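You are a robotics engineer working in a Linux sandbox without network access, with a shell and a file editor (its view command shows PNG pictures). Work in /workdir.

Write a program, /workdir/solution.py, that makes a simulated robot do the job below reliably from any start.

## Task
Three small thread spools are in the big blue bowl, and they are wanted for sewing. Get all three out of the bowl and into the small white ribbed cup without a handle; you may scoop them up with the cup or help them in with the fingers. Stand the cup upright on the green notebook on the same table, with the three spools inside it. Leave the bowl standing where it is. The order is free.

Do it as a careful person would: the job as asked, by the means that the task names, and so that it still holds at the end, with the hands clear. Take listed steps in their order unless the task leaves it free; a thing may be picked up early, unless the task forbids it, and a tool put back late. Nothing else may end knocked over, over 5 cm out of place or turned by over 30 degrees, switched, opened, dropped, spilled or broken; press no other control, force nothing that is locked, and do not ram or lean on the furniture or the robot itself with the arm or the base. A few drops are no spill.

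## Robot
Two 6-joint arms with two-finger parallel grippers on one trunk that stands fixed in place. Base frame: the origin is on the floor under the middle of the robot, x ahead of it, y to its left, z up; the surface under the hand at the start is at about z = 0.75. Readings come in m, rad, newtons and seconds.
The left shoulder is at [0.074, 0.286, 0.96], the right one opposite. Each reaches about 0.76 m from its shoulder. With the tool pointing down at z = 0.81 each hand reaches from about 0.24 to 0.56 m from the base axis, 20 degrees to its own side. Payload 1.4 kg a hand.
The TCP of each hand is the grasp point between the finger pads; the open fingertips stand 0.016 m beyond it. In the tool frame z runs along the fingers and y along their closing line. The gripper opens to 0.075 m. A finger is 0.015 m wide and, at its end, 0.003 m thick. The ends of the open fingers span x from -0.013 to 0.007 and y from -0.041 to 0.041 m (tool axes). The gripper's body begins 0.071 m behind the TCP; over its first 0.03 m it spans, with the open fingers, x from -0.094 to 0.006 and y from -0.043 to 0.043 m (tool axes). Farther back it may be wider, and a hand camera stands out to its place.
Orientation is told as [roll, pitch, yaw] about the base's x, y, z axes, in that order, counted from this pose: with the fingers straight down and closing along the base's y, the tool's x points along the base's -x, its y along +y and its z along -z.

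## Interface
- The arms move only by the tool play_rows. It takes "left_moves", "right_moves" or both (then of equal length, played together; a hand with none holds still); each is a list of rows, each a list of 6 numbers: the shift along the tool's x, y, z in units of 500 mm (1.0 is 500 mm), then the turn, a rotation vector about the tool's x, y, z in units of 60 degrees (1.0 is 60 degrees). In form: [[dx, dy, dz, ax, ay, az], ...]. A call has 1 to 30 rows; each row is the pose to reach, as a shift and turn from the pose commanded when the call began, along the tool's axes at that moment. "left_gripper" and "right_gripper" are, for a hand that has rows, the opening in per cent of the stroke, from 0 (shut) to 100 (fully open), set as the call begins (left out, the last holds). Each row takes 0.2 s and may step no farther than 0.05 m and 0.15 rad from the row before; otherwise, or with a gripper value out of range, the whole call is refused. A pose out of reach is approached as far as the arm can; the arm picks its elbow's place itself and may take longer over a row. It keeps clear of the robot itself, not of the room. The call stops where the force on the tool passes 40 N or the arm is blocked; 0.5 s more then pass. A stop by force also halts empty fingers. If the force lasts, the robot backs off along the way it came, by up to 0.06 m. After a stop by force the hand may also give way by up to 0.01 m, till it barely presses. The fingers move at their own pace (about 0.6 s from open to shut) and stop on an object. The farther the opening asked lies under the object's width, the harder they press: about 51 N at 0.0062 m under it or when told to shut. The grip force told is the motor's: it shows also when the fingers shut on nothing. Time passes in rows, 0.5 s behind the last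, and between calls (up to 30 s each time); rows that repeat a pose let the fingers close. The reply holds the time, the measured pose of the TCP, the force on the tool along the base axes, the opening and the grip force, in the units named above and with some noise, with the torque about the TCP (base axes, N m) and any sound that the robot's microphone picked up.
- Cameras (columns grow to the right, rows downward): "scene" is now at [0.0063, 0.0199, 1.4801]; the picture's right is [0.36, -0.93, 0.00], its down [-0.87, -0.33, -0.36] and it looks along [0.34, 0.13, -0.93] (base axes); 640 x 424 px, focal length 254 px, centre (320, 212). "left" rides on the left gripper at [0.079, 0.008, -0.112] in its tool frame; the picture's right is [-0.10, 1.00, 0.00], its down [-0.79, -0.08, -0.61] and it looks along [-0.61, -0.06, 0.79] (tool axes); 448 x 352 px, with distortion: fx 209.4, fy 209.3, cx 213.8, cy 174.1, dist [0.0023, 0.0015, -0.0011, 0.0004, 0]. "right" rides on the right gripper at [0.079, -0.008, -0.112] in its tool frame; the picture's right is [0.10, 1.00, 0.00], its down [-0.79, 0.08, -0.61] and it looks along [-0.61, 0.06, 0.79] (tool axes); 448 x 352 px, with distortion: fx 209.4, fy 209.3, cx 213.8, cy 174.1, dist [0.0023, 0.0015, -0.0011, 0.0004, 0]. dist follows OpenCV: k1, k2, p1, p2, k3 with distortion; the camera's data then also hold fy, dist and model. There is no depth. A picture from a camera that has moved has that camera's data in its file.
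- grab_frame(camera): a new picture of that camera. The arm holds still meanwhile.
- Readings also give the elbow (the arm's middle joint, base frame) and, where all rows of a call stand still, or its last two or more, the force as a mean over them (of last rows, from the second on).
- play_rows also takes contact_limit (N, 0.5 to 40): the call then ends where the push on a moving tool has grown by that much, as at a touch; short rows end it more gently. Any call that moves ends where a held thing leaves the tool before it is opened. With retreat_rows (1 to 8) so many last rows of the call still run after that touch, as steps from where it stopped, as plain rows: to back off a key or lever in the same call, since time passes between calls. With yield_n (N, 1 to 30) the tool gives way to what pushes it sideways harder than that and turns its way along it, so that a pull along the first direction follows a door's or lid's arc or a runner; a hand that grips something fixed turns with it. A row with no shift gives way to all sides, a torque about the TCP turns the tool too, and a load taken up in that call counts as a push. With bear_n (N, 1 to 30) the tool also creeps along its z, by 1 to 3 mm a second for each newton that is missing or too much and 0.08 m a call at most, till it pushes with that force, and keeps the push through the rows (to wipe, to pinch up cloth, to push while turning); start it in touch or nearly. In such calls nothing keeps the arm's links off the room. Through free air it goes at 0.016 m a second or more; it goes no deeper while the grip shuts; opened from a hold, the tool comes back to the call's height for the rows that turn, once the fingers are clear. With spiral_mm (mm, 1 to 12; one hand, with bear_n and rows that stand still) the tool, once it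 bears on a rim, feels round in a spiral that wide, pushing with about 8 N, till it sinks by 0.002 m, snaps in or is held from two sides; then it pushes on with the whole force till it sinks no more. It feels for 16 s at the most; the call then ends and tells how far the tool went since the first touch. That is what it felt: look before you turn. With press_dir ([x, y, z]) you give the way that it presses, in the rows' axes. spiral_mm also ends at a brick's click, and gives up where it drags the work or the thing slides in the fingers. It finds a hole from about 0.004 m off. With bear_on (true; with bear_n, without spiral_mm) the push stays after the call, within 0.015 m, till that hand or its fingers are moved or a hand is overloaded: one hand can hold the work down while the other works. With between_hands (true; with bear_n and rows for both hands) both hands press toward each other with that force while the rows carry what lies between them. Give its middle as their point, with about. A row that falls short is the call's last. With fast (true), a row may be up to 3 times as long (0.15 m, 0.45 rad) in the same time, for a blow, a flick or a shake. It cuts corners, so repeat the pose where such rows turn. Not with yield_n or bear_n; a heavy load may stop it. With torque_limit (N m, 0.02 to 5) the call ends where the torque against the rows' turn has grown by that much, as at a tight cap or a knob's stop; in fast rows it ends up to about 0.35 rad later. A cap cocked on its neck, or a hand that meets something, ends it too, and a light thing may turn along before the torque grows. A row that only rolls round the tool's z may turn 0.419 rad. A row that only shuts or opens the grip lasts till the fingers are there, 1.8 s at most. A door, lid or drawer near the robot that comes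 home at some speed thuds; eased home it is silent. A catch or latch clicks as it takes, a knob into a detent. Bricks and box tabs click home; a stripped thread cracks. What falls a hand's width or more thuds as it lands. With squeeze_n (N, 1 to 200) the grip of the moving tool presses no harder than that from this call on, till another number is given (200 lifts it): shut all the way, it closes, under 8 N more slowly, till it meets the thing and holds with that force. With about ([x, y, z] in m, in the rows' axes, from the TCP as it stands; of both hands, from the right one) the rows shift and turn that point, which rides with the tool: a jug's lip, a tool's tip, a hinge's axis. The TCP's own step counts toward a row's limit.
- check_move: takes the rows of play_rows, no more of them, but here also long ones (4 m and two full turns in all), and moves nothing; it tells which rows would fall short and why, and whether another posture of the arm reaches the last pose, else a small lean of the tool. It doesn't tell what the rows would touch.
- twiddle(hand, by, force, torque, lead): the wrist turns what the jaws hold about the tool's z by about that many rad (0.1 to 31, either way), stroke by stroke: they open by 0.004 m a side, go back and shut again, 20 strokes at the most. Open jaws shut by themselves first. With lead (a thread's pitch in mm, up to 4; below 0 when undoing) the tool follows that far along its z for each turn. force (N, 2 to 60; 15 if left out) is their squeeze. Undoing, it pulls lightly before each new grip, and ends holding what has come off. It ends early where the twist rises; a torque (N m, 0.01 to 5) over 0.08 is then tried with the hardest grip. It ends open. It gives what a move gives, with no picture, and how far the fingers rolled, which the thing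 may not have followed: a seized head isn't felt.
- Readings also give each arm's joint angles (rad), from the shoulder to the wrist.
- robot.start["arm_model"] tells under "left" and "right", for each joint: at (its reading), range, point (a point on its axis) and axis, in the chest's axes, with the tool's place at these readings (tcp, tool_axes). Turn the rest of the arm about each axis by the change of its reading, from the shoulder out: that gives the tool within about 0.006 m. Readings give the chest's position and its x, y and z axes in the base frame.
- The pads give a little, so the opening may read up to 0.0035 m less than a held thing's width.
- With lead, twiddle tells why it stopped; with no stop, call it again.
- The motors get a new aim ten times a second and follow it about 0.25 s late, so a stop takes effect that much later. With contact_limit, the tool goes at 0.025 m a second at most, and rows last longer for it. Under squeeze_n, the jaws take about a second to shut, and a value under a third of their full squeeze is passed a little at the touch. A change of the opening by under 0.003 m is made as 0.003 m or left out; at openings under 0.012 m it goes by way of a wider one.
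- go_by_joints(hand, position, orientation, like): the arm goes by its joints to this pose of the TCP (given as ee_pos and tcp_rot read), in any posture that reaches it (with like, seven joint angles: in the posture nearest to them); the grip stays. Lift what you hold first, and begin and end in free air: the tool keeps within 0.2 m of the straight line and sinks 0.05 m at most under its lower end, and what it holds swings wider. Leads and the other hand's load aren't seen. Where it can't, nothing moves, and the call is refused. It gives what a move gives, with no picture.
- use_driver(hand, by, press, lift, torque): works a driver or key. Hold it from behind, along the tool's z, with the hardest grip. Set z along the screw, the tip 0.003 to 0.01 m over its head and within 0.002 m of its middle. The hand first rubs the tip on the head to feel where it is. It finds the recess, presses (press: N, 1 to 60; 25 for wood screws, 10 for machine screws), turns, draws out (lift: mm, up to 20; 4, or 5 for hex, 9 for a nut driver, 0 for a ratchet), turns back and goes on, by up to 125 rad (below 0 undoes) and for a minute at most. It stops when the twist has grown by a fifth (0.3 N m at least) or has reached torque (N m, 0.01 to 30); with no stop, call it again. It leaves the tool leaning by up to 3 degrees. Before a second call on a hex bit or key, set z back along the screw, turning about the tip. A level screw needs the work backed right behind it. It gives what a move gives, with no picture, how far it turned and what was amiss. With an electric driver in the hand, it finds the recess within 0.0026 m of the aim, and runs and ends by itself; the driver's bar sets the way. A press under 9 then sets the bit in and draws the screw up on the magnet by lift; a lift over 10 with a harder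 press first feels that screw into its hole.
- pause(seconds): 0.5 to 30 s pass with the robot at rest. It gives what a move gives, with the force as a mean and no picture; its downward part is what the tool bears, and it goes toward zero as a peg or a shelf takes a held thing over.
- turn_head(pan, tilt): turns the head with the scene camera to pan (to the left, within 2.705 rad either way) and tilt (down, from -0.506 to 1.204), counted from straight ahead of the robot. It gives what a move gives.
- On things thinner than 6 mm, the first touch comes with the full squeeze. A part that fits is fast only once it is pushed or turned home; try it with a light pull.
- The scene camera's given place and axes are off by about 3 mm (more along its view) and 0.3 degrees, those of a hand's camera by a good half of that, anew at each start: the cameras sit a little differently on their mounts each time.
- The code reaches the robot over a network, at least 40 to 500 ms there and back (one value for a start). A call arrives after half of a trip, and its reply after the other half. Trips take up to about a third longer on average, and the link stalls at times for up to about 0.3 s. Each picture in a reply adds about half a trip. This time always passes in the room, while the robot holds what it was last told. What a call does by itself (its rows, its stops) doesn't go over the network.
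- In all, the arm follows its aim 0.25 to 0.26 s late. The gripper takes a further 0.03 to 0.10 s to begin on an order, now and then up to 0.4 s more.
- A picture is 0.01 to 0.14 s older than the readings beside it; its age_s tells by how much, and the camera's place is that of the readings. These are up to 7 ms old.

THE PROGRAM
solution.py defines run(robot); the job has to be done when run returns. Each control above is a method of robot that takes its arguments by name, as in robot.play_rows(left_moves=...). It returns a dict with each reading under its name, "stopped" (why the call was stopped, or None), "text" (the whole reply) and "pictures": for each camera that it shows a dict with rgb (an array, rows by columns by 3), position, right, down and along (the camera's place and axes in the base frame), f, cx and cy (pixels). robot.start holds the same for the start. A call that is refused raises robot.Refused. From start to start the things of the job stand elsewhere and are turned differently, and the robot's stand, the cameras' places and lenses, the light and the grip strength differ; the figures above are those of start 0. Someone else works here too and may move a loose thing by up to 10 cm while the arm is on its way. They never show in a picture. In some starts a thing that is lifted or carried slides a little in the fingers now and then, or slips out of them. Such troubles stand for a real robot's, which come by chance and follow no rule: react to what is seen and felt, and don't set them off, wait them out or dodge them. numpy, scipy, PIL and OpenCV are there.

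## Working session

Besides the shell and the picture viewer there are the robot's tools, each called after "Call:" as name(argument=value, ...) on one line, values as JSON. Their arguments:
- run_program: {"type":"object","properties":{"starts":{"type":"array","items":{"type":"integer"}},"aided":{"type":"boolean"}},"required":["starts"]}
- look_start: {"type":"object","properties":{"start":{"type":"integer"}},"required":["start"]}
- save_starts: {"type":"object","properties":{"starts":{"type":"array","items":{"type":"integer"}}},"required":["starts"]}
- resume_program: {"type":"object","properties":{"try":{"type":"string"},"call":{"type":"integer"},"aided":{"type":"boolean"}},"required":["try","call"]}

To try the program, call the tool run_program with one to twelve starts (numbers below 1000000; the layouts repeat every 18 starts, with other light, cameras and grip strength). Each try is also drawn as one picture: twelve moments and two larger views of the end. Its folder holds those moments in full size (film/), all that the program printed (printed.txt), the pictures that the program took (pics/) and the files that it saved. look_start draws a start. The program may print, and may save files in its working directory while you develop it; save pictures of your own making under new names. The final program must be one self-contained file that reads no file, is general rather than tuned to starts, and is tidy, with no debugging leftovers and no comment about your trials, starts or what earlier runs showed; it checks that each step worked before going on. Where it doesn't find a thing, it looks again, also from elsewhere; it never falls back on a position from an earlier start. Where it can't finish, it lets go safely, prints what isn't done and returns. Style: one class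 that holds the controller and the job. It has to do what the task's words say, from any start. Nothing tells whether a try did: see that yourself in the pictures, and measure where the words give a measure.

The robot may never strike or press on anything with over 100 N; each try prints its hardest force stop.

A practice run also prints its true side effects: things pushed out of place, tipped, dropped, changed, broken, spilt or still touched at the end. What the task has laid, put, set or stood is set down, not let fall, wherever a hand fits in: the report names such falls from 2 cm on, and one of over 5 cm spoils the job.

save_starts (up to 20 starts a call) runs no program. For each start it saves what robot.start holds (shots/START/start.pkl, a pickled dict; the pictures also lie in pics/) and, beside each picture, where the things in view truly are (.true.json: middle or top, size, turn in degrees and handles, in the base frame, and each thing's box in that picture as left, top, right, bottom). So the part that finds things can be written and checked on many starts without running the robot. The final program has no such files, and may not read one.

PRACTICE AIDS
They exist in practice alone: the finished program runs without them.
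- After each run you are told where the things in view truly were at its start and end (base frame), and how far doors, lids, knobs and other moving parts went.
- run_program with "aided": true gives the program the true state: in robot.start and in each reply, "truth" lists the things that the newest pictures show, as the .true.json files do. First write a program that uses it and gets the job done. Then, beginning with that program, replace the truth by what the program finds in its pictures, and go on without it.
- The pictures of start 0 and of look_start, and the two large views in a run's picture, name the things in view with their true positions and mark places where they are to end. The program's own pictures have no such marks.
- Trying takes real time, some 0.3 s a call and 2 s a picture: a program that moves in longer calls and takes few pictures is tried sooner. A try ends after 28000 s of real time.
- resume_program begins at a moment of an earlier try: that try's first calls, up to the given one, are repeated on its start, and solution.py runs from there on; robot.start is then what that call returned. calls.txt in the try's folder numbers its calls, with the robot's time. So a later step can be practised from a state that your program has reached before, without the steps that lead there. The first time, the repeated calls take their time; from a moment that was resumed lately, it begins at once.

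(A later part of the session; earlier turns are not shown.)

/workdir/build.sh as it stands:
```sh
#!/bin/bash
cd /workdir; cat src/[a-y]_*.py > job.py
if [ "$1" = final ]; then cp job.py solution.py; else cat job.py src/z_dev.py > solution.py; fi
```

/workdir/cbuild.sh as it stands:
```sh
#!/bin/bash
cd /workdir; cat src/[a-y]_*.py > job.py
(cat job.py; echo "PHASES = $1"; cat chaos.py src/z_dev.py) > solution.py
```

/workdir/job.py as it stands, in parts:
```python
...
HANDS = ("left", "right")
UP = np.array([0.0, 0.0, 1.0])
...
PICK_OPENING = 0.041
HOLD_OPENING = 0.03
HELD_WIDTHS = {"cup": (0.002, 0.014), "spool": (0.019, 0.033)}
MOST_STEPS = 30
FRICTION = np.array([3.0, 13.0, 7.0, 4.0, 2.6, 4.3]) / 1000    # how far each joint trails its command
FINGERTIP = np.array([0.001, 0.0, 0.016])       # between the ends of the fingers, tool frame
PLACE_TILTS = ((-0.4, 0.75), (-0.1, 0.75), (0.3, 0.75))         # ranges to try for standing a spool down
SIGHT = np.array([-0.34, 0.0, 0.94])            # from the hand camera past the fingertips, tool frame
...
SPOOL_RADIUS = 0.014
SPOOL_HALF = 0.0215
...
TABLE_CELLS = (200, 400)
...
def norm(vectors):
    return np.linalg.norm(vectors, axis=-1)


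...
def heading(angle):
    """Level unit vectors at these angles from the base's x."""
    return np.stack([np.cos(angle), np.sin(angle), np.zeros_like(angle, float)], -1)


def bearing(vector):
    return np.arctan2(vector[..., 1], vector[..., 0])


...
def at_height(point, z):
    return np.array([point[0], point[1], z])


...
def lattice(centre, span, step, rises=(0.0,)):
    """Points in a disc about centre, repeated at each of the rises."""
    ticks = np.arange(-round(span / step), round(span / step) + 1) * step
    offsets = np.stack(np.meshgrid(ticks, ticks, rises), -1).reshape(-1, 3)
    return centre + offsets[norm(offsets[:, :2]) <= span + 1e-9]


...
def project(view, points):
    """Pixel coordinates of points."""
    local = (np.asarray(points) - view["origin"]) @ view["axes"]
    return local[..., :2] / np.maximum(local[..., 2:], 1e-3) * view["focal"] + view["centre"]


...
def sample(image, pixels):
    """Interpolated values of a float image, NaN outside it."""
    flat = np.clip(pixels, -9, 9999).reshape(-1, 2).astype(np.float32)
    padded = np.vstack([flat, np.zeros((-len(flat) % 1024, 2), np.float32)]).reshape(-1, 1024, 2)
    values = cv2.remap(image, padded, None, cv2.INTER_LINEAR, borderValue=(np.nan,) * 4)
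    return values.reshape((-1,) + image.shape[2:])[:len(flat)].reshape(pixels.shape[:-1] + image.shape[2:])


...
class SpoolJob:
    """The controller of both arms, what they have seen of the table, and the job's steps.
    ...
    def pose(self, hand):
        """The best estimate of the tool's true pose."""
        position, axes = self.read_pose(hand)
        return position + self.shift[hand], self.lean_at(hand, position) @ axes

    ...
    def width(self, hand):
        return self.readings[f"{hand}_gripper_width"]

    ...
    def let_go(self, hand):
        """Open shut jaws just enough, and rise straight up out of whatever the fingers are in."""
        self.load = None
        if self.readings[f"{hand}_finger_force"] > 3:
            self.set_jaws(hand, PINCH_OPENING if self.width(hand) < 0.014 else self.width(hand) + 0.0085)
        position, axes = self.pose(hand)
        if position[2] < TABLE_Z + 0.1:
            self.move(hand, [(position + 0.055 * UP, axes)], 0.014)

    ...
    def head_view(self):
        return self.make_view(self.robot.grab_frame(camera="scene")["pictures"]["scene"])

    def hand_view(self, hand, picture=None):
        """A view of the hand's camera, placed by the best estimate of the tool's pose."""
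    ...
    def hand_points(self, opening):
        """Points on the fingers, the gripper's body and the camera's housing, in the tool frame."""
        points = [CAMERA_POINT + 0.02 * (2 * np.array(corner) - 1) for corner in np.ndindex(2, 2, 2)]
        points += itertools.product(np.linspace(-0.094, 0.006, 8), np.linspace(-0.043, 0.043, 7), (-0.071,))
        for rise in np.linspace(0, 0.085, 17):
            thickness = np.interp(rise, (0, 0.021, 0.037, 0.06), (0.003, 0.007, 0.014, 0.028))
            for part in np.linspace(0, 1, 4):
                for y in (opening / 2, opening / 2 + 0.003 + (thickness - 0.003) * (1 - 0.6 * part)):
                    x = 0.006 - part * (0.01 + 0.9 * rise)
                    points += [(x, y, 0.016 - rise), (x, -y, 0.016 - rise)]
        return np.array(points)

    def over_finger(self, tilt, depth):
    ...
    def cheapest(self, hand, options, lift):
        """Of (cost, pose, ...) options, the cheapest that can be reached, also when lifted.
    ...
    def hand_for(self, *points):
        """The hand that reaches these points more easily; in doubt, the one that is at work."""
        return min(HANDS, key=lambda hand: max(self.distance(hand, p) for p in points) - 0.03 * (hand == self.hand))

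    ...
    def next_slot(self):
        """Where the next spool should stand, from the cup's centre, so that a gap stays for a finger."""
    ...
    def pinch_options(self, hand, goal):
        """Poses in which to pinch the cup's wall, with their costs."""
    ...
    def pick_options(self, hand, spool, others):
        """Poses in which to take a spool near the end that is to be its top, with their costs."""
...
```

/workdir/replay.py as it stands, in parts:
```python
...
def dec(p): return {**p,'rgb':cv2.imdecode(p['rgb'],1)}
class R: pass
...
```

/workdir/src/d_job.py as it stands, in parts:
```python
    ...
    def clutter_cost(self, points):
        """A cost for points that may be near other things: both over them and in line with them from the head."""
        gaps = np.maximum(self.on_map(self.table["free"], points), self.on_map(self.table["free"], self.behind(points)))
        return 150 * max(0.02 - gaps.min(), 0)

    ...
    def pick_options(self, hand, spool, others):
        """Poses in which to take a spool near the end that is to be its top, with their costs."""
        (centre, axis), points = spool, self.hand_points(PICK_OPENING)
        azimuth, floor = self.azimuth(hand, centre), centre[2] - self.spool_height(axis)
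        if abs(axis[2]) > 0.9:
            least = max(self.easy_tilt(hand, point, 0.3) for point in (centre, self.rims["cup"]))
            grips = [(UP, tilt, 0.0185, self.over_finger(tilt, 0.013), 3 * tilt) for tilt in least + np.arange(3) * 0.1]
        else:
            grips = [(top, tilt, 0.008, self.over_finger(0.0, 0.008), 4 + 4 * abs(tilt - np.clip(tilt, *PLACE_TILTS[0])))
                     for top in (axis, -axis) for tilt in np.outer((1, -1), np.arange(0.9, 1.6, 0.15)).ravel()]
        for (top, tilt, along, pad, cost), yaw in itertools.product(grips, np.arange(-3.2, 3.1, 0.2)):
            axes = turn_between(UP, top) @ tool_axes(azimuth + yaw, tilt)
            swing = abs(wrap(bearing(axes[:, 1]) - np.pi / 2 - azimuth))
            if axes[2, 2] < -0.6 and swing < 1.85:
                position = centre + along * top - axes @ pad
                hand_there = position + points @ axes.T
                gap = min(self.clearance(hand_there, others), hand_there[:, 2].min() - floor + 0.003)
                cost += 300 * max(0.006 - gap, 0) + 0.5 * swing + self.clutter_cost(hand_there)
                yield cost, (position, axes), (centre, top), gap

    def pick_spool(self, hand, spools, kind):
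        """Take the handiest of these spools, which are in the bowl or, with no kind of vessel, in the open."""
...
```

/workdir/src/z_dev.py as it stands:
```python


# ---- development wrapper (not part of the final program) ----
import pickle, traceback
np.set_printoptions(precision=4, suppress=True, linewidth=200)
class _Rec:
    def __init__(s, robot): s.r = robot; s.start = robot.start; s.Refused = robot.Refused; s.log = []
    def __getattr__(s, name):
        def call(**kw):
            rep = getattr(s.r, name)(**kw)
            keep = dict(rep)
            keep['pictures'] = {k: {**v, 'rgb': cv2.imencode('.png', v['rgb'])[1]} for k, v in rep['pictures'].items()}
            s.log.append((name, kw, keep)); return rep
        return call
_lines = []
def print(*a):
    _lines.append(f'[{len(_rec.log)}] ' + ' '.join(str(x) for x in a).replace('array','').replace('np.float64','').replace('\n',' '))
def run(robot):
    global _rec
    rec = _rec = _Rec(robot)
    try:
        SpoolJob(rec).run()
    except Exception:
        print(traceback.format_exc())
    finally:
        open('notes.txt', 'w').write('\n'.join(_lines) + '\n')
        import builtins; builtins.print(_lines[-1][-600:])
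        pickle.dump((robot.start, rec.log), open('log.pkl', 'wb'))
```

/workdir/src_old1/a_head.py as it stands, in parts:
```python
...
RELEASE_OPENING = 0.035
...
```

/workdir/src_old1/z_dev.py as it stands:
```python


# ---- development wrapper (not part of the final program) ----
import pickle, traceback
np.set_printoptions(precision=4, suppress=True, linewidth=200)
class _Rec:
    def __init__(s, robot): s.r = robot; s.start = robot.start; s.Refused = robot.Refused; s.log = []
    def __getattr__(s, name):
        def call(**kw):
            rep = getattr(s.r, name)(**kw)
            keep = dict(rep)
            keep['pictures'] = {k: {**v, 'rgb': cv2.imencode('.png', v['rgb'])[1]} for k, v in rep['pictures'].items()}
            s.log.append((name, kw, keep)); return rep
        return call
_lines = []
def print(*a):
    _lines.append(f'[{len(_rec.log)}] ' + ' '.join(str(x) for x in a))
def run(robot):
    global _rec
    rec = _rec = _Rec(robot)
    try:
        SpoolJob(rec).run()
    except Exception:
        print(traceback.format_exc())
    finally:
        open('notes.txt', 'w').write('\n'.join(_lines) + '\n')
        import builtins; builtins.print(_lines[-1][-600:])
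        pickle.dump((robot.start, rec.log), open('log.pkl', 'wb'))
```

View /tmp/m.png

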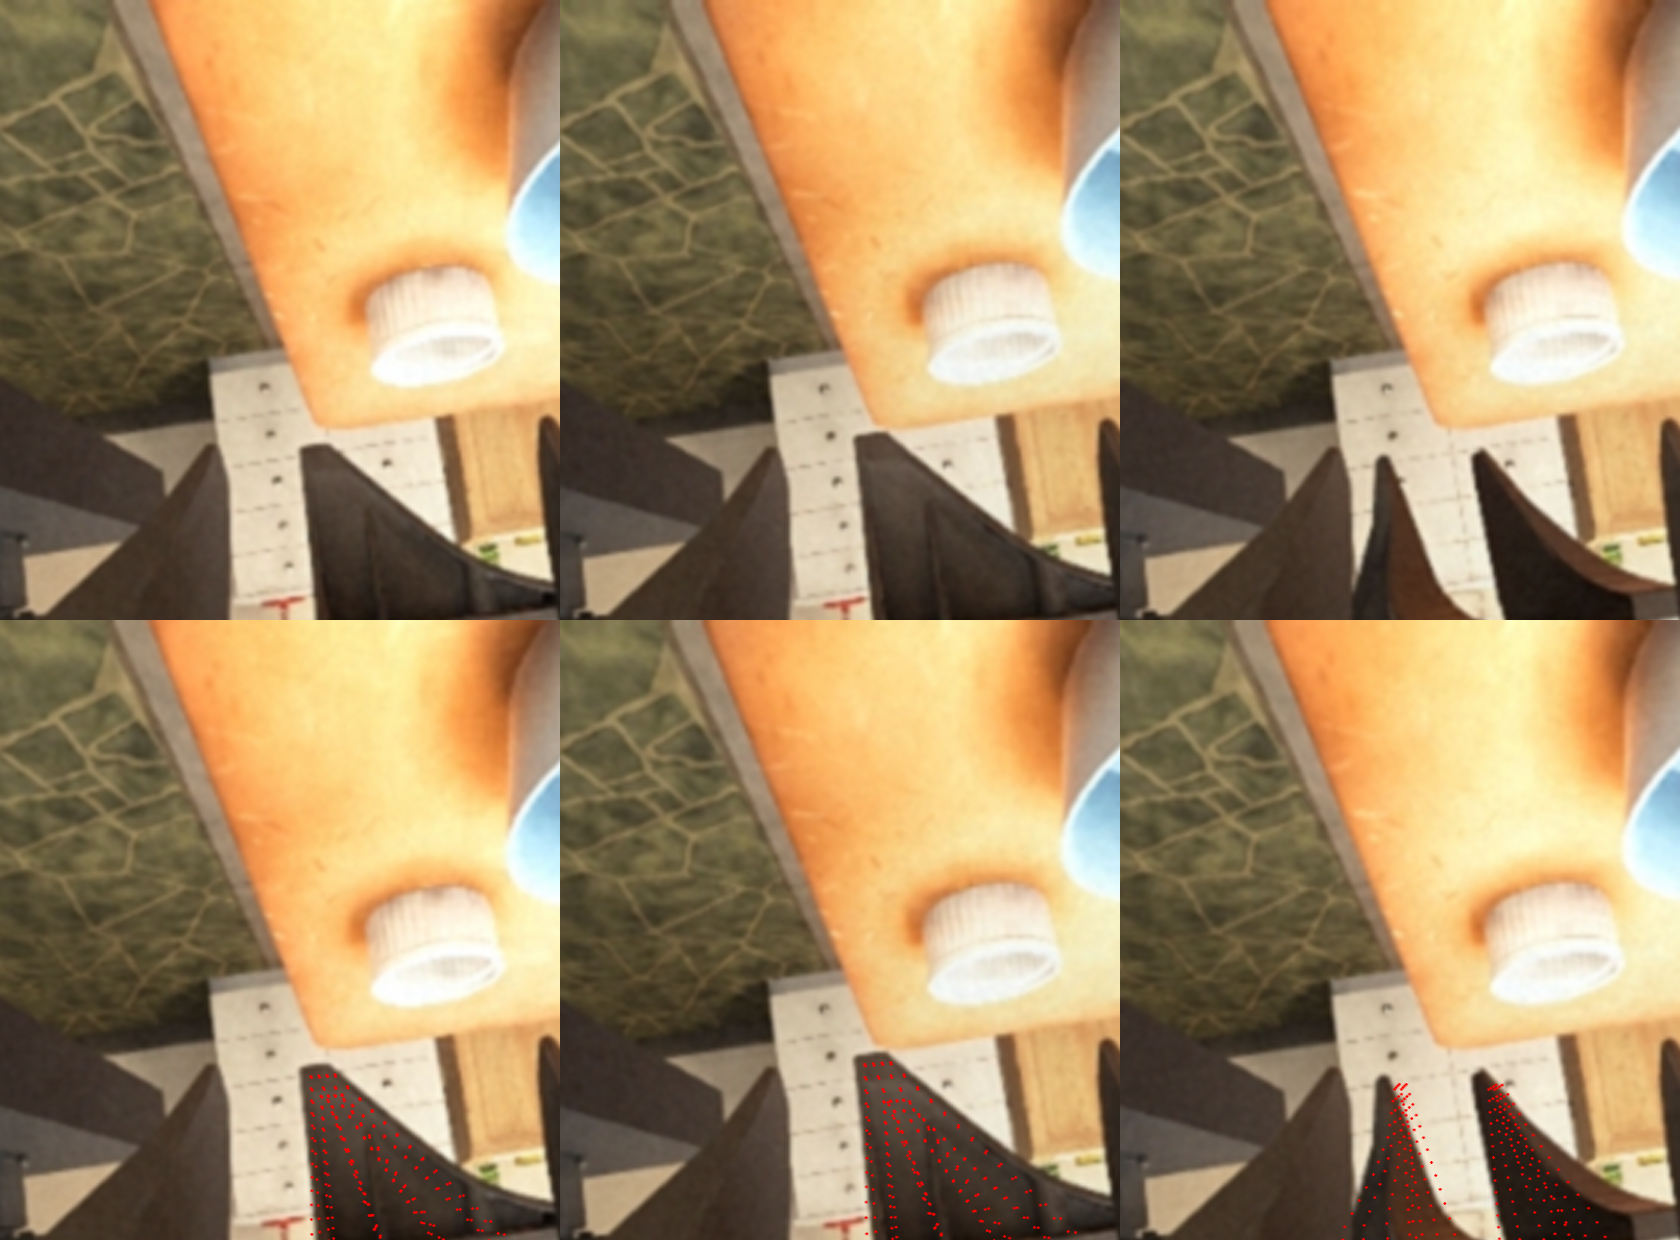

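```bash
cd /workdir && cat > /tmp/a.py <<'EOF'
import pickle,sys,numpy as np
sys.path.insert(0,'/workdir')
from job import *
from replay import *
start,log=pickle.load(open('runs/013_start0/log.pkl','rb'))
r=R(); r.start=start; j=SpoolJob(r)
for h in HANDS: j.hand_view(h,start['pictures'][h])
ims=[]
for n,kw,rep in log:
    j.readings.update(rep)
    if n=='grab_frame' and kw['camera']=='left' and len(ims)<2:
        v=j.hand_view('left',dec(rep['pictures']['left'])); p,A=j.pose('right'); w=j.width('right')
        X,Z=np.meshgrid(np.arange(0.04,-0.16,-0.00025),np.arange(-0.14,0.04,0.00025))
        P=np.stack([X,0*X+w/2+0.003,Z],-1)
        im=np.nan_to_num(sample(v['rgb'],project(v,p+P@A.T))); im=np.ascontiguousarray((255*(np.clip(im,0,255)/255)**.6).astype(np.uint8)[...,::-1])
        for x in range(4,-16,-2): cv2.line(im,((4-x)*40,0),((4-x)*40,720),(0,0,255),1); cv2.putText(im,str(x),((4-x)*40+2,712),0,.5,(0,0,255),1)
        for z in range(-14,4,2): cv2.line(im,(0,(z+14)*40),(800,(z+14)*40),(0,0,255),1); cv2.putText(im,str(z),(2,(z+14)*40-2),0,.5,(0,0,255),1)
        ims.append(im)
cv2.imwrite('/tmp/m.png',np.hstack(ims))
EOF
python /tmp/a.py
```

```text
(no output)
```

View /tmp/m.png

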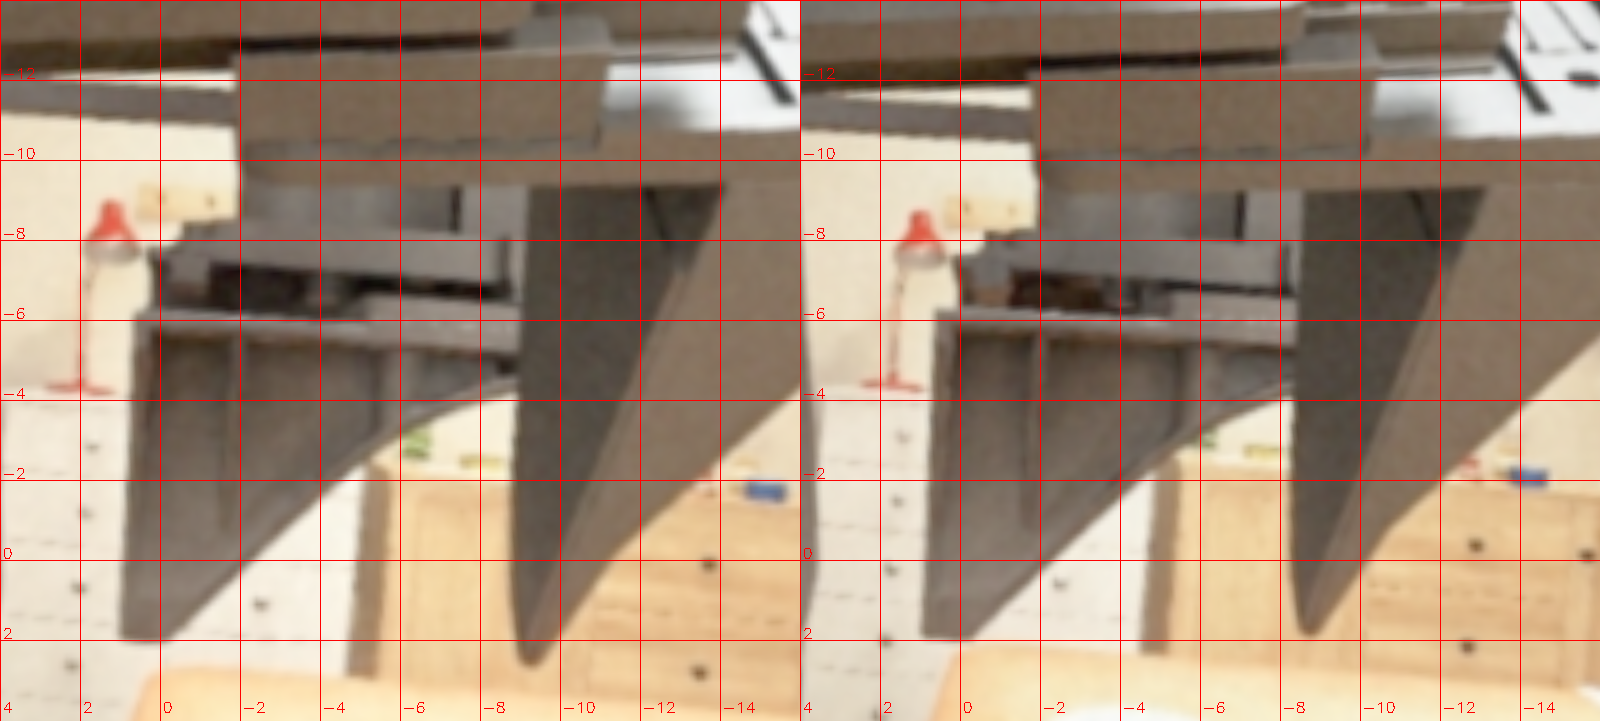

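```bash
cd /workdir && python - <<'EOF'
p='src/a_head.py'; s=open(p).read()
s=s.replace('''PLACE_TILTS =''','''# Sections of a finger, as rows of their rise over its end, their width along x and their thickness.
FINGER_SECTIONS = np.array([(0.0, 0.01, 0.003), (0.021, 0.029, 0.007), (0.039, 0.047, 0.015),
                            (0.056, 0.068, 0.026), (0.065, 0.087, 0.028), (0.068, 0.1, 0.028)])
PLACE_TILTS =''')
s=s.replace('"spool": (0.019, 0.033)','"spool": (0.013, 0.033)')
open(p,'w').write(s)
p='src/d_job.py'; s=open(p).read()
a=s.index('        for rise in np.linspace(0, 0.085, 17):'); b=s.index('        return np.array(points)')
s=s[:a]+'''        for lower, upper in zip(FINGER_SECTIONS, FINGER_SECTIONS[1:]):
            for (rise, width, thickness), part in itertools.product(np.linspace(lower, upper, 4), np.linspace(0, 1, 4)):
                for y in (opening / 2, opening / 2 + 0.003 + (thickness - 0.003) * (1 - 0.6 * part)):
                    points += [(0.006 - part * width, side * y, 0.016 - rise) for side in (1, -1)]
'''+s[b:]
s=s.replace("        return np.array(points)\n","        return np.unique(np.round(points, 5), axis=0)\n")
open(p,'w').write(s)
p='src/b_motion.py'; s=open(p).read()
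s=s.replace("PINCH_OPENING if self.width(hand) < 0.014 else self.width(hand) + 0.0085)","PINCH_OPENING if self.width(hand) < 0.013 else RELEASE_OPENING)")
open(p,'w').write(s)
p='src/a_head.py'; s=open(p).read()
s=s.replace("HOLD_OPENING = 0.03\n","HOLD_OPENING = 0.03\nRELEASE_OPENING = 0.0355\n").replace('"cup": (0.002, 0.014)','"cup": (0.002, 0.013)')
open(p,'w').write(s)
EOF
./build.sh; cat > t_lying.py <<'EOF'
"""which lying spools in the bowl can be gripped, and how they would go into the cup"""
import pickle,sys,time,numpy as np
from job import *
import job
from replay import *
job.print=lambda *a:None
start,log=pickle.load(open('runs/012_start22/log.pkl','rb'))
r=R(); r.start=start; j=SpoolJob(r)
j.table={'free':np.ones(TABLE_CELLS,np.float32),'eye':np.array([0,0,1.48])}; j.notebook=(np.array([.45,.25,.763]),0.)
print(len(j.hand_points(.04)))
rng=np.random.default_rng(1); res=[]
for k in range(int(sys.argv[1])):
    b=np.array([rng.choice([.45,.5,.55]),rng.choice([-.1,-.05,0]),.813]); j.rims={'bowl':b,'cup':np.array([b[0]-.135,b[1]+.04,.796])}
    j.contents['cup']=[]
    for _ in range(2): j.contents['cup'].append((j.next_slot()-0.017*UP,UP))
    while True:
        c=lattice(np.zeros(3),.045,.001); c=c[rng.integers(len(c))]; ax=heading(np.array(rng.uniform(0,np.pi)))
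        if max(norm(c+s*SPOOL_HALF*ax+t*SPOOL_RADIUS*np.cross(UP,ax)) for s in(1,-1) for t in(1,-1))<.0615: break
    sp=(at_height(b+c,.768),ax); t=time.time(); out=f"bowl {b[:2]} r {norm(c)*1000:.0f} at {bearing(c):.1f} axis {bearing(ax):.1f}:"
    best=-1
    for hand in ('right','left'):
        j.tried=[]
        try:
            o=j.cheapest(hand,j.pick_options(hand,sp,[]),0.078); (p,A),(cc,top)=o[1],o[2]
            j.load='spool'; j.held=((cc-p)@A,top@A); up=np.arctan2(-j.held[1][0],-j.held[1][2])
            out+=f" | {hand} cost {o[0]:.1f} gap {o[3]*1000:.0f} z {A[:,2].round(2)} lean {abs(up-np.clip(up,*PLACE_TILTS[0])):.2f}"; best=max(best,o[3])
        except RuntimeError as e: out+=f' | {hand} none'
    print(out,'%.1fs'%(time.time()-t)); res.append(best)
print(np.mean(np.array(res)>0.003))
EOF
python t_lying.py 30
```

```text
320
bowl [ 0.5  -0.05] r 39 at 1.2 axis 3.0: | right cost 8.7 gap -2 z [ 0.65  0.11 -0.75] lean 0.50 | left cost 8.6 gap -2 z [ 0.64  0.09 -0.76] lean 0.50 0.2s
bowl [ 0.45 -0.1 ] r 28 at 1.5 axis 2.6: | right cost 8.0 gap -1 z [-0.22  0.59 -0.77] lean 0.30 | left cost 8.4 gap -2 z [ 0.54 -0.31 -0.78] lean 0.50 0.1s
bowl [ 0.5 -0.1] r 38 at -2.2 axis 2.4: | right cost 8.1 gap -2 z [-0.14  0.56 -0.81] lean 0.30 | left cost 8.3 gap -2 z [ 0.35 -0.53 -0.77] lean 0.50 0.1s
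bowl [0.45 0.  ] r 25 at 3.0 axis 1.0: | right cost 8.3 gap -1 z [ 0.22  0.59 -0.78] lean 0.50 | left cost 7.7 gap -2 z [ 0.47  0.45 -0.76] lean 0.15 0.1s
bowl [0.5 0. ] r 21 at -2.4 axis 0.4: | right cost 8.4 gap -2 z [ 0.56  0.27 -0.78] lean 0.50 | left cost 8.8 gap -2 z [ 0.55  0.3  -0.78] lean 0.50 0.2s
bowl [ 0.5  -0.05] r 36 at 1.0 axis 0.8: | right cost 6.8 gap 4 z [ 0.38  0.5  -0.78] lean 0.50 | left cost 8.3 gap -1 z [ 0.53  0.19 -0.83] lean 0.30 0.1s
bowl [ 0.45 -0.1 ] r 26 at 0.8 axis 0.9: | right cost 6.4 gap 5 z [ 0.4   0.48 -0.78] lean 0.50 | left cost 8.3 gap -2 z [ 0.64  0.11 -0.76] lean 0.30 0.1s
bowl [ 0.5  -0.05] r 36 at -2.2 axis 3.0: | right cost 8.7 gap -2 z [ 0.62 -0.08 -0.78] lean 0.50 | left cost 8.6 gap -2 z [ 0.64  0.09 -0.77] lean 0.50 0.2s
bowl [ 0.55 -0.1 ] r 28 at 0.6 axis 1.7: | right cost 7.9 gap -2 z [ 0.1   0.64 -0.76] lean 0.15 | left cost 9.0 gap -3 z [ 0.38 -0.58 -0.72] lean 0.50 0.2s
bowl [ 0.55 -0.1 ] r 34 at 0.5 axis 3.0: | right cost 7.2 gap 3 z [ 0.63  0.03 -0.78] lean 0.50 | left cost 9.2 gap -4 z [ 0.59 -0.4  -0.7 ] lean 0.50 0.2s
bowl [ 0.45 -0.05] r 12 at 0.1 axis 0.4: | right cost 6.5 gap 5 z [ 0.58  0.23 -0.78] lean 0.50 | left cost 7.5 gap 3 z [ 0.61  0.13 -0.78] lean 0.50 0.1s
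bowl [ 0.5  -0.05] r 14 at -2.9 axis 1.9: | right cost 7.8 gap -2 z [-0.11  0.62 -0.78] lean 0.15 | left cost 8.2 gap 2 z [ 0.07 -0.5  -0.86] lean 0.65 0.1s
bowl [0.55 0.  ] r 23 at 2.4 axis 1.4: | right cost 8.2 gap 0 z [ 0.19  0.6  -0.78] lean 0.50 | left cost 9.0 gap -2 z [ 0.11 -0.64 -0.76] lean 0.50 0.2s
bowl [ 0.5  -0.05] r 36 at -1.3 axis 2.0: | right cost 8.2 gap -2 z [-0.08  0.51 -0.85] lean 0.30 | left cost 6.5 gap 5 z [ 0.25 -0.57 -0.78] lean 0.50 0.1s
bowl [0.55 0.  ] r 21 at -1.4 axis 0.8: | right cost 8.3 gap -1 z [ 0.59  0.3  -0.75] lean 0.50 | left cost 8.4 gap -2 z [ 0.67  0.05 -0.74] lean 0.30 0.2s
bowl [ 0.5  -0.05] r 21 at 3.1 axis 0.5: | right cost 8.3 gap 5 z [ 0.14  0.21 -0.97] lean 0.95 | left cost 8.7 gap -1 z [ 0.64  0.11 -0.76] lean 0.50 0.2s
bowl [0.5 0. ] r 34 at -1.7 axis 2.5: | right cost 8.5 gap -3 z [-0.08  0.7  -0.71] lean 0.30 | left cost 8.1 gap 1 z [ 0.28 -0.45 -0.85] lean 0.65 0.1s
bowl [0.55 0.  ] r 26 at -1.1 axis 2.5: | right cost 8.7 gap -1 z [ 0.63 -0.19 -0.75] lean 0.50 | left cost 6.5 gap 4 z [ 0.48 -0.39 -0.78] lean 0.50 0.1s
bowl [ 0.5 -0.1] r 36 at -1.2 axis 2.7: | right cost 7.8 gap 1 z [ 0.5  -0.4  -0.77] lean 0.50 | left cost 8.1 gap -0 z [ 0.47 -0.45 -0.75] lean 0.50 0.1s
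bowl [0.55 0.  ] r 35 at -0.4 axis 0.9: | right cost 8.4 gap -1 z [ 0.43  0.45 -0.78] lean 0.50 | left cost 8.4 gap -2 z [ 0.66  0.09 -0.74] lean 0.30 0.2s
bowl [0.5 0. ] r 19 at -1.3 axis 2.6: | right cost 8.7 gap -1 z [ 0.59 -0.23 -0.78] lean 0.50 | left cost 7.3 gap 4 z [ 0.39 -0.32 -0.86] lean 0.65 0.1s
bowl [0.55 0.  ] r 26 at -0.7 axis 0.7: | right cost 8.0 gap -0 z [ 0.5   0.37 -0.78] lean 0.50 | left cost 9.1 gap -2 z [ 0.66  0.17 -0.73] lean 0.50 0.2s
bowl [ 0.55 -0.05] r 28 at 1.9 axis 3.0: | right cost 8.6 gap -2 z [ 0.61 -0.1  -0.78] lean 0.50 | left cost 8.5 gap -2 z [ 0.61 -0.16 -0.78] lean 0.50 0.2s
bowl [0.55 0.  ] r 34 at -2.3 axis 1.5: | right cost 8.8 gap -2 z [ 0.05  0.62 -0.78] lean 0.50 | left cost 8.6 gap -1 z [ 0.11 -0.63 -0.77] lean 0.50 0.2s
bowl [0.5 0. ] r 23 at 1.9 axis 1.9: | right cost 8.0 gap 1 z [-0.03  0.64 -0.77] lean 0.50 | left cost 8.6 gap -1 z [-0.06 -0.67 -0.74] lean 0.50 0.1s
bowl [0.5 0. ] r 31 at -3.0 axis 2.6: | right cost 8.9 gap -2 z [ 0.62 -0.17 -0.76] lean 0.50 | left cost 8.4 gap -2 z [ 0.65 -0.13 -0.75] lean 0.50 0.2s
bowl [ 0.55 -0.05] r 23 at -0.8 axis 2.4: | right cost 8.3 gap 0 z [ 0.59 -0.27 -0.76] lean 0.50 | left cost 7.6 gap 1 z [ 0.52 -0.35 -0.78] lean 0.50 0.1s
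bowl [0.45 0.  ] r 27 at -2.3 axis 2.6: | right cost 8.0 gap -1 z [-0.27  0.52 -0.81] lean 0.30 | left cost 8.4 gap -2 z [ 0.61 -0.19 -0.77] lean 0.50 0.1s
bowl [ 0.45 -0.1 ] r 22 at 2.0 axis 0.5: | right cost 7.9 gap 2 z [ 0.35  0.39 -0.85] lean 0.65 | left cost 8.3 gap -3 z [ 0.63  0.14 -0.76] lean 0.15 0.2s
bowl [ 0.55 -0.1 ] r 12 at -0.8 axis 1.0: | right cost 8.1 gap 2 z [ 0.39  0.34 -0.85] lean 0.65 | left cost 9.7 gap -4 z [ 0.3  -0.62 -0.72] lean 0.45 0.3s
0.23333333333333334
```

```bash
cd /workdir && python - <<'EOF'
p='src/d_job.py'; s=open(p).read()
s=s.replace('''                cost += 300 * max(0.006 - gap, 0) + 0.5 * swing + self.clutter_cost(hand_there)
                yield cost, (position, axes), (centre, top), gap
''','''                cost += 300 * max(0.006 - gap, 0) + 0.5 * swing + self.clutter_cost(hand_there)
                if gap > 0.002:
                    yield cost, (position, axes), (centre, top), gap
''')
s=s.replace("np.outer((1, -1), np.arange(0.9, 1.6, 0.15))","np.outer((1, -1), np.arange(0.8, 1.6, 0.1))").replace("np.arange(-3.2, 3.1, 0.2)","np.arange(-3.2, 3.1, 0.1)")
open(p,'w').write(s)
EOF
./build.sh; python t_lying.py 40
```

```text
320
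bowl [ 0.5  -0.05] r 39 at 1.2 axis 3.0: | right none | left none 0.3s
bowl [ 0.45 -0.1 ] r 28 at 1.5 axis 2.6: | right cost 9.6 gap 3 z [ 0.26  0.11 -0.96] lean 1.00 | left none 0.3s
bowl [ 0.5 -0.1] r 38 at -2.2 axis 2.4: | right none | left none 0.3s
bowl [0.45 0.  ] r 25 at 3.0 axis 1.0: | right cost 8.9 gap 3 z [-0.03  0.22 -0.98] lean 1.00 | left cost 9.6 gap 3 z [-0.11 -0.14 -0.99] lean 1.00 0.3s
bowl [0.5 0. ] r 21 at -2.4 axis 0.4: | right cost 8.4 gap 3 z [ 0.27  0.05 -0.96] lean 0.90 | left cost 9.8 gap 3 z [ 0.16 -0.19 -0.97] lean 1.10 0.3s
bowl [ 0.5  -0.05] r 36 at 1.0 axis 0.8: | right cost 6.1 gap 5 z [ 0.49  0.5  -0.72] lean 0.40 | left none 0.4s
bowl [ 0.45 -0.1 ] r 26 at 0.8 axis 0.9: | right cost 6.0 gap 5 z [ 0.45  0.53 -0.72] lean 0.40 | left none 0.4s
bowl [ 0.5  -0.05] r 36 at -2.2 axis 3.0: | right none | left none 0.3s
bowl [ 0.55 -0.1 ] r 28 at 0.6 axis 1.7: | right cost 10.3 gap 3 z [ 0.26 -0.04 -0.96] lean 1.10 | left none 0.3s
bowl [ 0.55 -0.1 ] r 34 at 0.5 axis 3.0: | right cost 7.2 gap 3 z [ 0.63  0.03 -0.78] lean 0.50 | left none 0.3s
bowl [ 0.45 -0.05] r 12 at 0.1 axis 0.4: | right cost 6.5 gap 5 z [ 0.58  0.23 -0.78] lean 0.50 | left cost 6.8 gap 5 z [ 0.59  0.21 -0.78] lean 0.50 0.3s
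bowl [ 0.5  -0.05] r 14 at -2.9 axis 1.9: | right cost 8.7 gap 5 z [-0.09  0.25 -0.96] lean 0.90 | left none 0.4s
bowl [0.55 0.  ] r 23 at 2.4 axis 1.4: | right none | left none 0.3s
bowl [ 0.5  -0.05] r 36 at -1.3 axis 2.0: | right cost 7.4 gap 3 z [ 0.38 -0.59 -0.71] lean 0.40 | left cost 6.1 gap 5 z [ 0.29 -0.63 -0.72] lean 0.40 0.3s
bowl [0.55 0.  ] r 21 at -1.4 axis 0.8: | right none | left none 0.4s
bowl [ 0.5  -0.05] r 21 at 3.1 axis 0.5: | right cost 8.2 gap 4 z [ 0.19  0.23 -0.96] lean 0.90 | left none 0.3s
bowl [0.5 0. ] r 34 at -1.7 axis 2.5: | right none | left none 0.3s
bowl [0.55 0.  ] r 26 at -1.1 axis 2.5: | right none | left cost 6.4 gap 3 z [ 0.55 -0.43 -0.72] lean 0.40 0.3s
bowl [ 0.5 -0.1] r 36 at -1.2 axis 2.7: | right cost 8.0 gap 4 z [ 0.29 -0.23 -0.93] lean 0.80 | left none 0.3s
bowl [0.55 0.  ] r 35 at -0.4 axis 0.9: | right none | left none 0.3s
bowl [0.5 0. ] r 19 at -1.3 axis 2.6: | right cost 8.1 gap 3 z [ 0.4  -0.21 -0.89] lean 0.70 | left cost 7.3 gap 6 z [ 0.32 -0.18 -0.93] lean 0.80 0.3s
bowl [0.55 0.  ] r 26 at -0.7 axis 0.7: | right none | left none 0.3s
bowl [ 0.55 -0.05] r 28 at 1.9 axis 3.0: | right none | left none 0.3s
bowl [0.55 0.  ] r 34 at -2.3 axis 1.5: | right none | left none 0.3s
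bowl [0.5 0. ] r 23 at 1.9 axis 1.9: | right cost 7.0 gap 3 z [-0.13  0.69 -0.71] lean 0.40 | left none 0.3s
bowl [0.5 0. ] r 31 at -3.0 axis 2.6: | right none | left none 0.3s
bowl [ 0.55 -0.05] r 23 at -0.8 axis 2.4: | right cost 8.0 gap 3 z [ 0.48 -0.27 -0.83] lean 0.60 | left none 0.3s
bowl [0.45 0.  ] r 27 at -2.3 axis 2.6: | right none | left cost 8.8 gap 2 z [ 0.12 -0.32 -0.94] lean 0.90 0.3s
bowl [ 0.45 -0.1 ] r 22 at 2.0 axis 0.5: | right cost 8.0 gap 5 z [ 0.19  0.21 -0.96] lean 0.90 | left none 0.3s
bowl [ 0.55 -0.1 ] r 12 at -0.8 axis 1.0: | right cost 7.9 gap 5 z [ 0.25  0.27 -0.93] lean 0.80 | left none 0.4s
bowl [0.45 0.  ] r 27 at 2.4 axis 1.2: | right cost 8.2 gap 3 z [-0.    0.38 -0.92] lean 0.80 | left none 0.3s
bowl [ 0.45 -0.05] r 12 at 2.8 axis 0.3: | right cost 7.7 gap 6 z [ 0.24  0.13 -0.96] lean 0.90 | left none 0.3s
bowl [ 0.5  -0.05] r 31 at 0.6 axis 1.4: | right cost 8.0 gap 2 z [ 0.25  0.5  -0.83] lean 0.60 | left none 0.3s
bowl [0.55 0.  ] r 21 at -2.5 axis 2.5: | right none | left none 0.3s
bowl [ 0.5 -0.1] r 31 at -2.8 axis 1.7: | right none | left none 0.3s
bowl [ 0.55 -0.1 ] r 24 at 2.2 axis 0.8: | right cost 8.4 gap 3 z [ 0.18  0.34 -0.92] lean 0.80 | left none 0.3s
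bowl [ 0.55 -0.1 ] r 32 at -0.6 axis 0.2: | right cost 7.6 gap 4 z [ 0.46  0.01 -0.89] lean 0.70 | left none 0.3s
bowl [ 0.55 -0.1 ] r 33 at 1.5 axis 2.2: | right cost 10.0 gap 2 z [ 0.1   0.28 -0.96] lean 1.00 | left none 0.3s
bowl [0.55 0.  ] r 32 at -2.1 axis 1.2: | right none | left none 0.3s
bowl [ 0.45 -0.05] r 38 at -3.1 axis 1.4: | right none | left none 0.2s
0.425
```

```bash
cd /workdir && cat > t_stand.py <<'EOF'
"""which standing spools in the bowl can be gripped"""
import pickle,sys,time,numpy as np
from job import *
import job
from replay import *
job.print=lambda *a:None
start,log=pickle.load(open('runs/012_start22/log.pkl','rb'))
r=R(); r.start=start; j=SpoolJob(r)
j.table={'free':np.ones(TABLE_CELLS,np.float32),'eye':np.array([0,0,1.48])}; j.notebook=(np.array([.45,.25,.763]),0.)
for b in ([.45,-.1],[.5,-.05],[.55,-.1],[.55,-.05],[.55,0]):
  b=np.r_[b,.813]; j.rims={'bowl':b,'cup':np.array([b[0]-.135,b[1]+.04,.796])}
  for rad in (.036,.04,.045):
    out=f'{b[:2]} r {rad}:'
    for a in np.arange(12)*np.pi/6:
        sp=(at_height(b+rad*heading(np.array(a)),.7755),UP); o2=''
        for hand in ('right','left'):
            j.tried=[]
            try: o=j.cheapest(hand,j.pick_options(hand,sp,[]),0.078); o2+=f'{min(o[3]*1000,9):.0f}'
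            except RuntimeError: o2+='-'
        out+=' '+o2
    print(out)
EOF
python t_stand.py; grep -h "inspect bowl" runs/009*/notes.txt runs/01[012]*/notes.txt | python -c "
import sys,re,numpy as np
seen=set()
for l in sys.stdin:
    for m in re.finditer(r'\(\(\[ *([-\d.]+) *, *([-\d.]+) *, *(-0.0375)',l):
        p=np.array([float(m[1]),float(m[2])])
        if min(np.linalg.norm(p-q) for q in ([.02,.03],[.02,-.03],[-.03,0]))>.005: seen.add(tuple(np.round(p,3)))
print([(float(a),float(b),round(float(np.hypot(a,b)),3)) for a,b in seen])"
```

```text
[ 0.45 -0.1 ] r 0.036: 78 96 66 65 56 76 65 96 66 78 59 69
[ 0.45 -0.1 ] r 0.04: 77 77 72 72 75 65 6- 62 67 66 79 79
[ 0.45 -0.1 ] r 0.045: 65 62 6- 7- 7- 2- -- -- -2 45 77 76
[ 0.5  -0.05] r 0.036: 99 96 95 62 67 66 75 93 76 67 69 69
[ 0.5  -0.05] r 0.04: 67 95 62 6- 65 64 64 63 66 67 68 69
[ 0.5  -0.05] r 0.045: 77 94 7- 6- 5- -- -- 2- -- -6 56 66
[ 0.55 -0.1 ] r 0.036: 9- 9- 9- 6- 6- 7- 6- 7- 6- 64 6- 7-
[ 0.55 -0.1 ] r 0.04: 8- 9- 6- 6- 5- 5- 6- 6- 6- 3- 7- 6-
[ 0.55 -0.1 ] r 0.045: 7- 7- 6- 6- -- -- -- -- -- -- 2- 5-
[ 0.55 -0.05] r 0.036: 96 98 93 6- 62 53 7- 8- 66 59 69 69
[ 0.55 -0.05] r 0.04: 77 94 7- 6- 5- 2- 5- 5- 54 26 57 69
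[ 0.55 -0.05] r 0.045: 72 8- 7- 5- -- -- -- -- -- -3 27 75
[0.55 0.  ] r 0.036: 99 97 95 6- 65 -6 55 6- 56 -6 59 79
[0.55 0.  ] r 0.04: 77 96 64 6- 23 -4 43 4- 32 -6 46 69
[0.55 0.  ] r 0.045: 57 85 6- 5- -- -- -- -- -- -5 -6 46
[(-0.031, -0.033, 0.045), (-0.028, 0.008, 0.029), (-0.044, -0.008, 0.045), (-0.04, 0.02, 0.045), (-0.013, 0.021, 0.025), (-0.001, -0.001, 0.001)]
```

```bash
cd /workdir && grep -E "inspect bowl.*\[-0.0(3[01]|4)[0-9]* *, *-?0.0[0-9]* *, -0.0375" runs/009*/notes.txt runs/01[012]*/notes.txt | grep -E "\[-0.04|\[-0.03[0-9]* *, -0.03" | cut -c1-250; grep -A12 Setback runs/009_start5/notes.txt | cut -c1-220 | head -30
```

```text
runs/010_start13/notes.txt:[153] inspect bowl [(([-0.0444, -0.0078, -0.0375]), ([-0.,  0.,  1.])), (([-0.0405,  0.0197, -0.0375]), ([ 0., -0.,  1.])), (([-0.0312, -0.0326, -0.0375]), ([ 0., -0.,  1.]))]
[105] Setback: the spool is not seen where it was.
[108] survey {'bowl': ([ 0.5008, -0.0527,  0.813 ]), 'cup': ([ 0.3618, -0.0697,  0.796 ])} (([0.424, 0.324, 0.763]), (0.6))
[110] inspect cup [(([ 0.0075, -0.0191, -0.017 ]), ([ 0., -0.,  1.])), (([ 0.0129,  0.0126, -0.017 ]), ([-0.,  0.,  1.]))]
[112] inspect bowl [(([-0.013 ,  0.0211, -0.0375]), ([-0., -0.,  1.]))]
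[112] loading place [ 0.36  -0.072  0.75 ] cup [ 0.3618 -0.0697  0.796 ] True
[112] pick (([ 0.4878, -0.0316,  0.7755]), ([0., 0., 1.])) gap 0.010466110699037297 0.9427782227954321
[115] home 0.026 [-0.0009  0.0049 -0.0297] [ 0.0017 -0.0037  0.0004] [-0.0005  0.0002 -0.0014]
[117] home 0.026 [-0.0009  0.0007 -0.0029] [ 0.0021 -0.0041  0.0018] [-0.0006  0.0002 -0.0015]
[119] left 8.758004244879825e-05 [-0.0002  0.0003 -0.0001]
[120] slot [-0.0182  0.0091 -0.0395] gap 0.0026974379903535162 0.9588490973677766 held (([ 0.0022, -0.    ,  0.0227]), ([-0.3046,  0.    , -0.9525]))
[125] home 0.053 [ 0.0032 -0.0007 -0.0205] [-0.0005 -0.0043 -0.0006] [0.0001 0.0005 0.0003]
[129] home 0.053 [ 0.0003 -0.0006 -0.    ] [-0.0007 -0.0032 -0.0003] [ 0.001  -0.     -0.0004]
[131] left -0.0005971154238965104 [ 0.0012 -0.0002  0.0006]
```

```bash
cd /workdir && cat > /tmp/a.py <<'EOF'
import pickle,sys,numpy as np
sys.path.insert(0,'/workdir')
from job import *
from replay import *
start,log=pickle.load(open('runs/013_start0/log.pkl','rb'))
r=R(); r.start=start; j=SpoolJob(r)
for h in HANDS: j.hand_view(h,start['pictures'][h])
for n,kw,rep in log:
    j.readings.update(rep)
    if n=='grab_frame' and kw['camera']=='left': v=j.hand_view('left',dec(rep['pictures']['left'])); p,A=j.pose('right')
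print((v['origin']-p)@A, j.width('right'))
ims=[]
for x0 in (0.006,-0.03):
    Y,Z=np.meshgrid(np.arange(-0.1,0.1,0.00025),np.arange(-0.14,0.04,0.00025))
    P=np.stack([0*Y+x0,Y,Z],-1)
    im=np.nan_to_num(sample(v['rgb'],project(v,p+P@A.T))); im=np.ascontiguousarray((255*(np.clip(im,0,255)/255)**.5).astype(np.uint8)[...,::-1])
    for x in range(-10,10,2): cv2.line(im,((10+x)*40,0),((10+x)*40,720),(0,0,255),1); cv2.putText(im,str(x),((10+x)*40+2,712),0,.5,(0,0,255),1)
    for z in range(-14,4,2): cv2.line(im,(0,(z+14)*40),(800,(z+14)*40),(0,0,255),1); cv2.putText(im,str(z),(2,(z+14)*40-2),0,.5,(0,0,255),1)
    ims.append(im)
cv2.imwrite('/tmp/m.png',ims[0])
EOF
python /tmp/a.py
```

```text
[-0.2637  0.0808 -0.0432] 0.041
```

View /tmp/m.png

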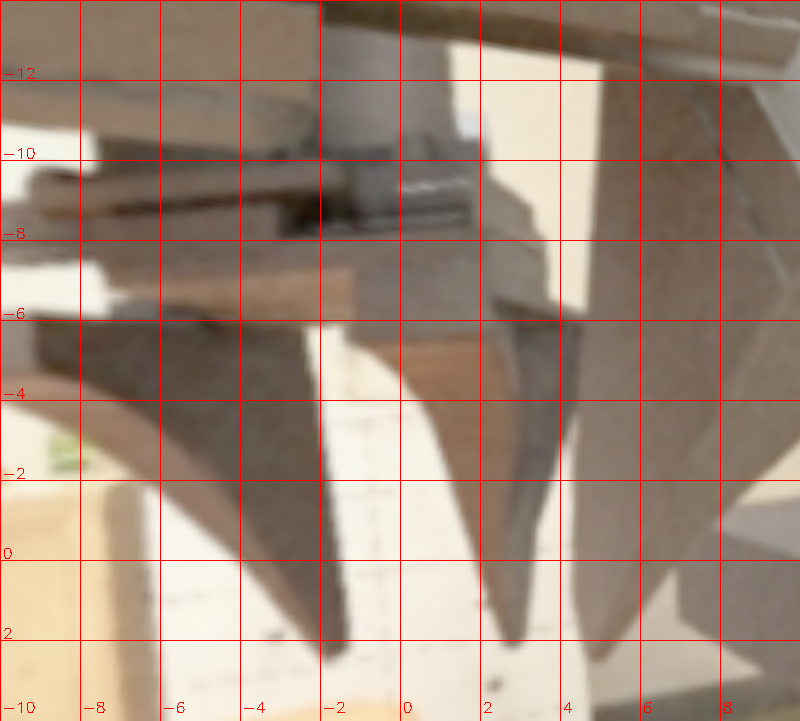

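```bash
cd /workdir && python - <<'EOF'
p='src/a_head.py'; s=open(p).read()
s=s.replace('''(0.039, 0.047, 0.015),
                            (0.056, 0.068, 0.026), (0.065, 0.087, 0.028), (0.068, 0.1, 0.028)])''','''(0.039, 0.047, 0.013),
                            (0.056, 0.068, 0.02), (0.065, 0.087, 0.025), (0.068, 0.1, 0.026)])''')
open(p,'w').write(s)
p='src/d_job.py'; s=open(p).read()
a=s.index('        for lower, upper in zip(FINGER_SECTIONS'); b=s.index('        return np.unique(')
s=s[:a]+'''        for rise, width, thickness in np.vstack(np.linspace(FINGER_SECTIONS[:-1], FINGER_SECTIONS[1:], 4)):
            faces = np.outer((1, -1), (opening / 2, opening / 2 + thickness)).ravel()
            points += itertools.product(0.006 - np.linspace(0, width, 4), faces, (0.016 - rise,))
'''+s[b:]
open(p,'w').write(s)
EOF
./build.sh; cat > t_pinch.py <<'EOF'
import pickle,sys,time,re,glob,numpy as np
from job import *
import job
from replay import *
job.print=lambda *a:None
start,log=pickle.load(open('runs/012_start22/log.pkl','rb'))
r=R(); r.start=start; j=SpoolJob(r)
j.table={'free':np.ones(TABLE_CELLS,np.float32),'eye':np.array([0,0,1.48])}
num=lambda s:[float(x) for x in re.findall(r'-?\d+\.\d*(?:e-?\d+)?',s)]
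for f in sorted(glob.glob('runs/01[01]*/notes.txt')):
    L=open(f).read().split('\n'); ks=[i for i,l in enumerate(L) if ' pinch ' in l]; k=ks[-1]
    c=np.array(num(L[k-1])).reshape(-1,2,3)
    if len(c)<3: continue
    sv=num([l for l in L[:k] if 'survey' in l][-1]); cup=num([l for l in L[:k] if 'loading place' in l][-1])[3:6]
    j.rims={'bowl':np.array(sv[:3]),'cup':np.array(cup)}; j.notebook=(np.array(sv[6:9]),sv[9]); j.contents['cup']=[tuple(x) for x in c]; j.tried=[]
    hand=j.hand_for(j.rims['cup'],j.notebook[0]); o=j.cheapest(hand,j.pinch_options(hand,j.notebook[0]),0.06)
    print(f[5:16],hand,L[k][12:56],'| now',o[1][0]-j.rims['cup'],'%.4f'%o[2])
EOF
python t_pinch.py
```

```text
010_start1/ left [-0.0297 -0.0274 -0.0099] gap 0.002738717082 | now [-0.0322 -0.0244 -0.0059] 0.0029
010_start12 left [-0.0268 -0.0302 -0.0099] gap 0.003533218236 | now [-0.0322 -0.0244 -0.0059] 0.0029
010_start14 left [-0.0268 -0.0302 -0.0099] gap 0.002648498532 | now [-0.0296 -0.0275 -0.0059] 0.0031
010_start15 left [-0.0267 -0.0304 -0.0099] gap 0.002366412265 | now [-0.0294 -0.0276 -0.0059] 0.0025
010_start16 left [-0.0304 -0.0267 -0.0099] gap 0.003256388791 | now [-0.0328 -0.0236 -0.0059] 0.0035
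010_start17 left [-0.0297 -0.0274 -0.0099] gap 0.002635836389 | now [-0.0296 -0.0275 -0.0059] 0.0032
010_start9/ left [-0.0328 -0.0235  0.0021] gap 0.004223972494 | now [-0.0306 -0.0263 -0.0059] 0.0023
011_start1/ left [-0.0298 -0.0273 -0.0099] gap 0.003283114997 | now [-0.0299 -0.0272 -0.0099] 0.0035
011_start12 left [-0.0292 -0.0279  0.0021] gap 0.003952825255 | now [-0.0266 -0.0304 -0.0059] 0.0023
011_start13 left [-0.0278 -0.0293 -0.0099] gap 0.003279732703 | now [-0.0278 -0.0294 -0.0099] 0.0034
011_start17 left [-0.0324 -0.0241 -0.0099] gap 0.004086732261 | now [-0.0315 -0.0251 -0.014 ] 0.0030
011_start20 left [-0.0319 -0.0248 -0.0099] gap 0.003399442830 | now [-0.032  -0.0247 -0.0099] 0.0034
011_start31 left [-0.0305 -0.0266 -0.0139] gap 0.003362055215 | now [-0.0305 -0.0266 -0.0139] 0.0031
```

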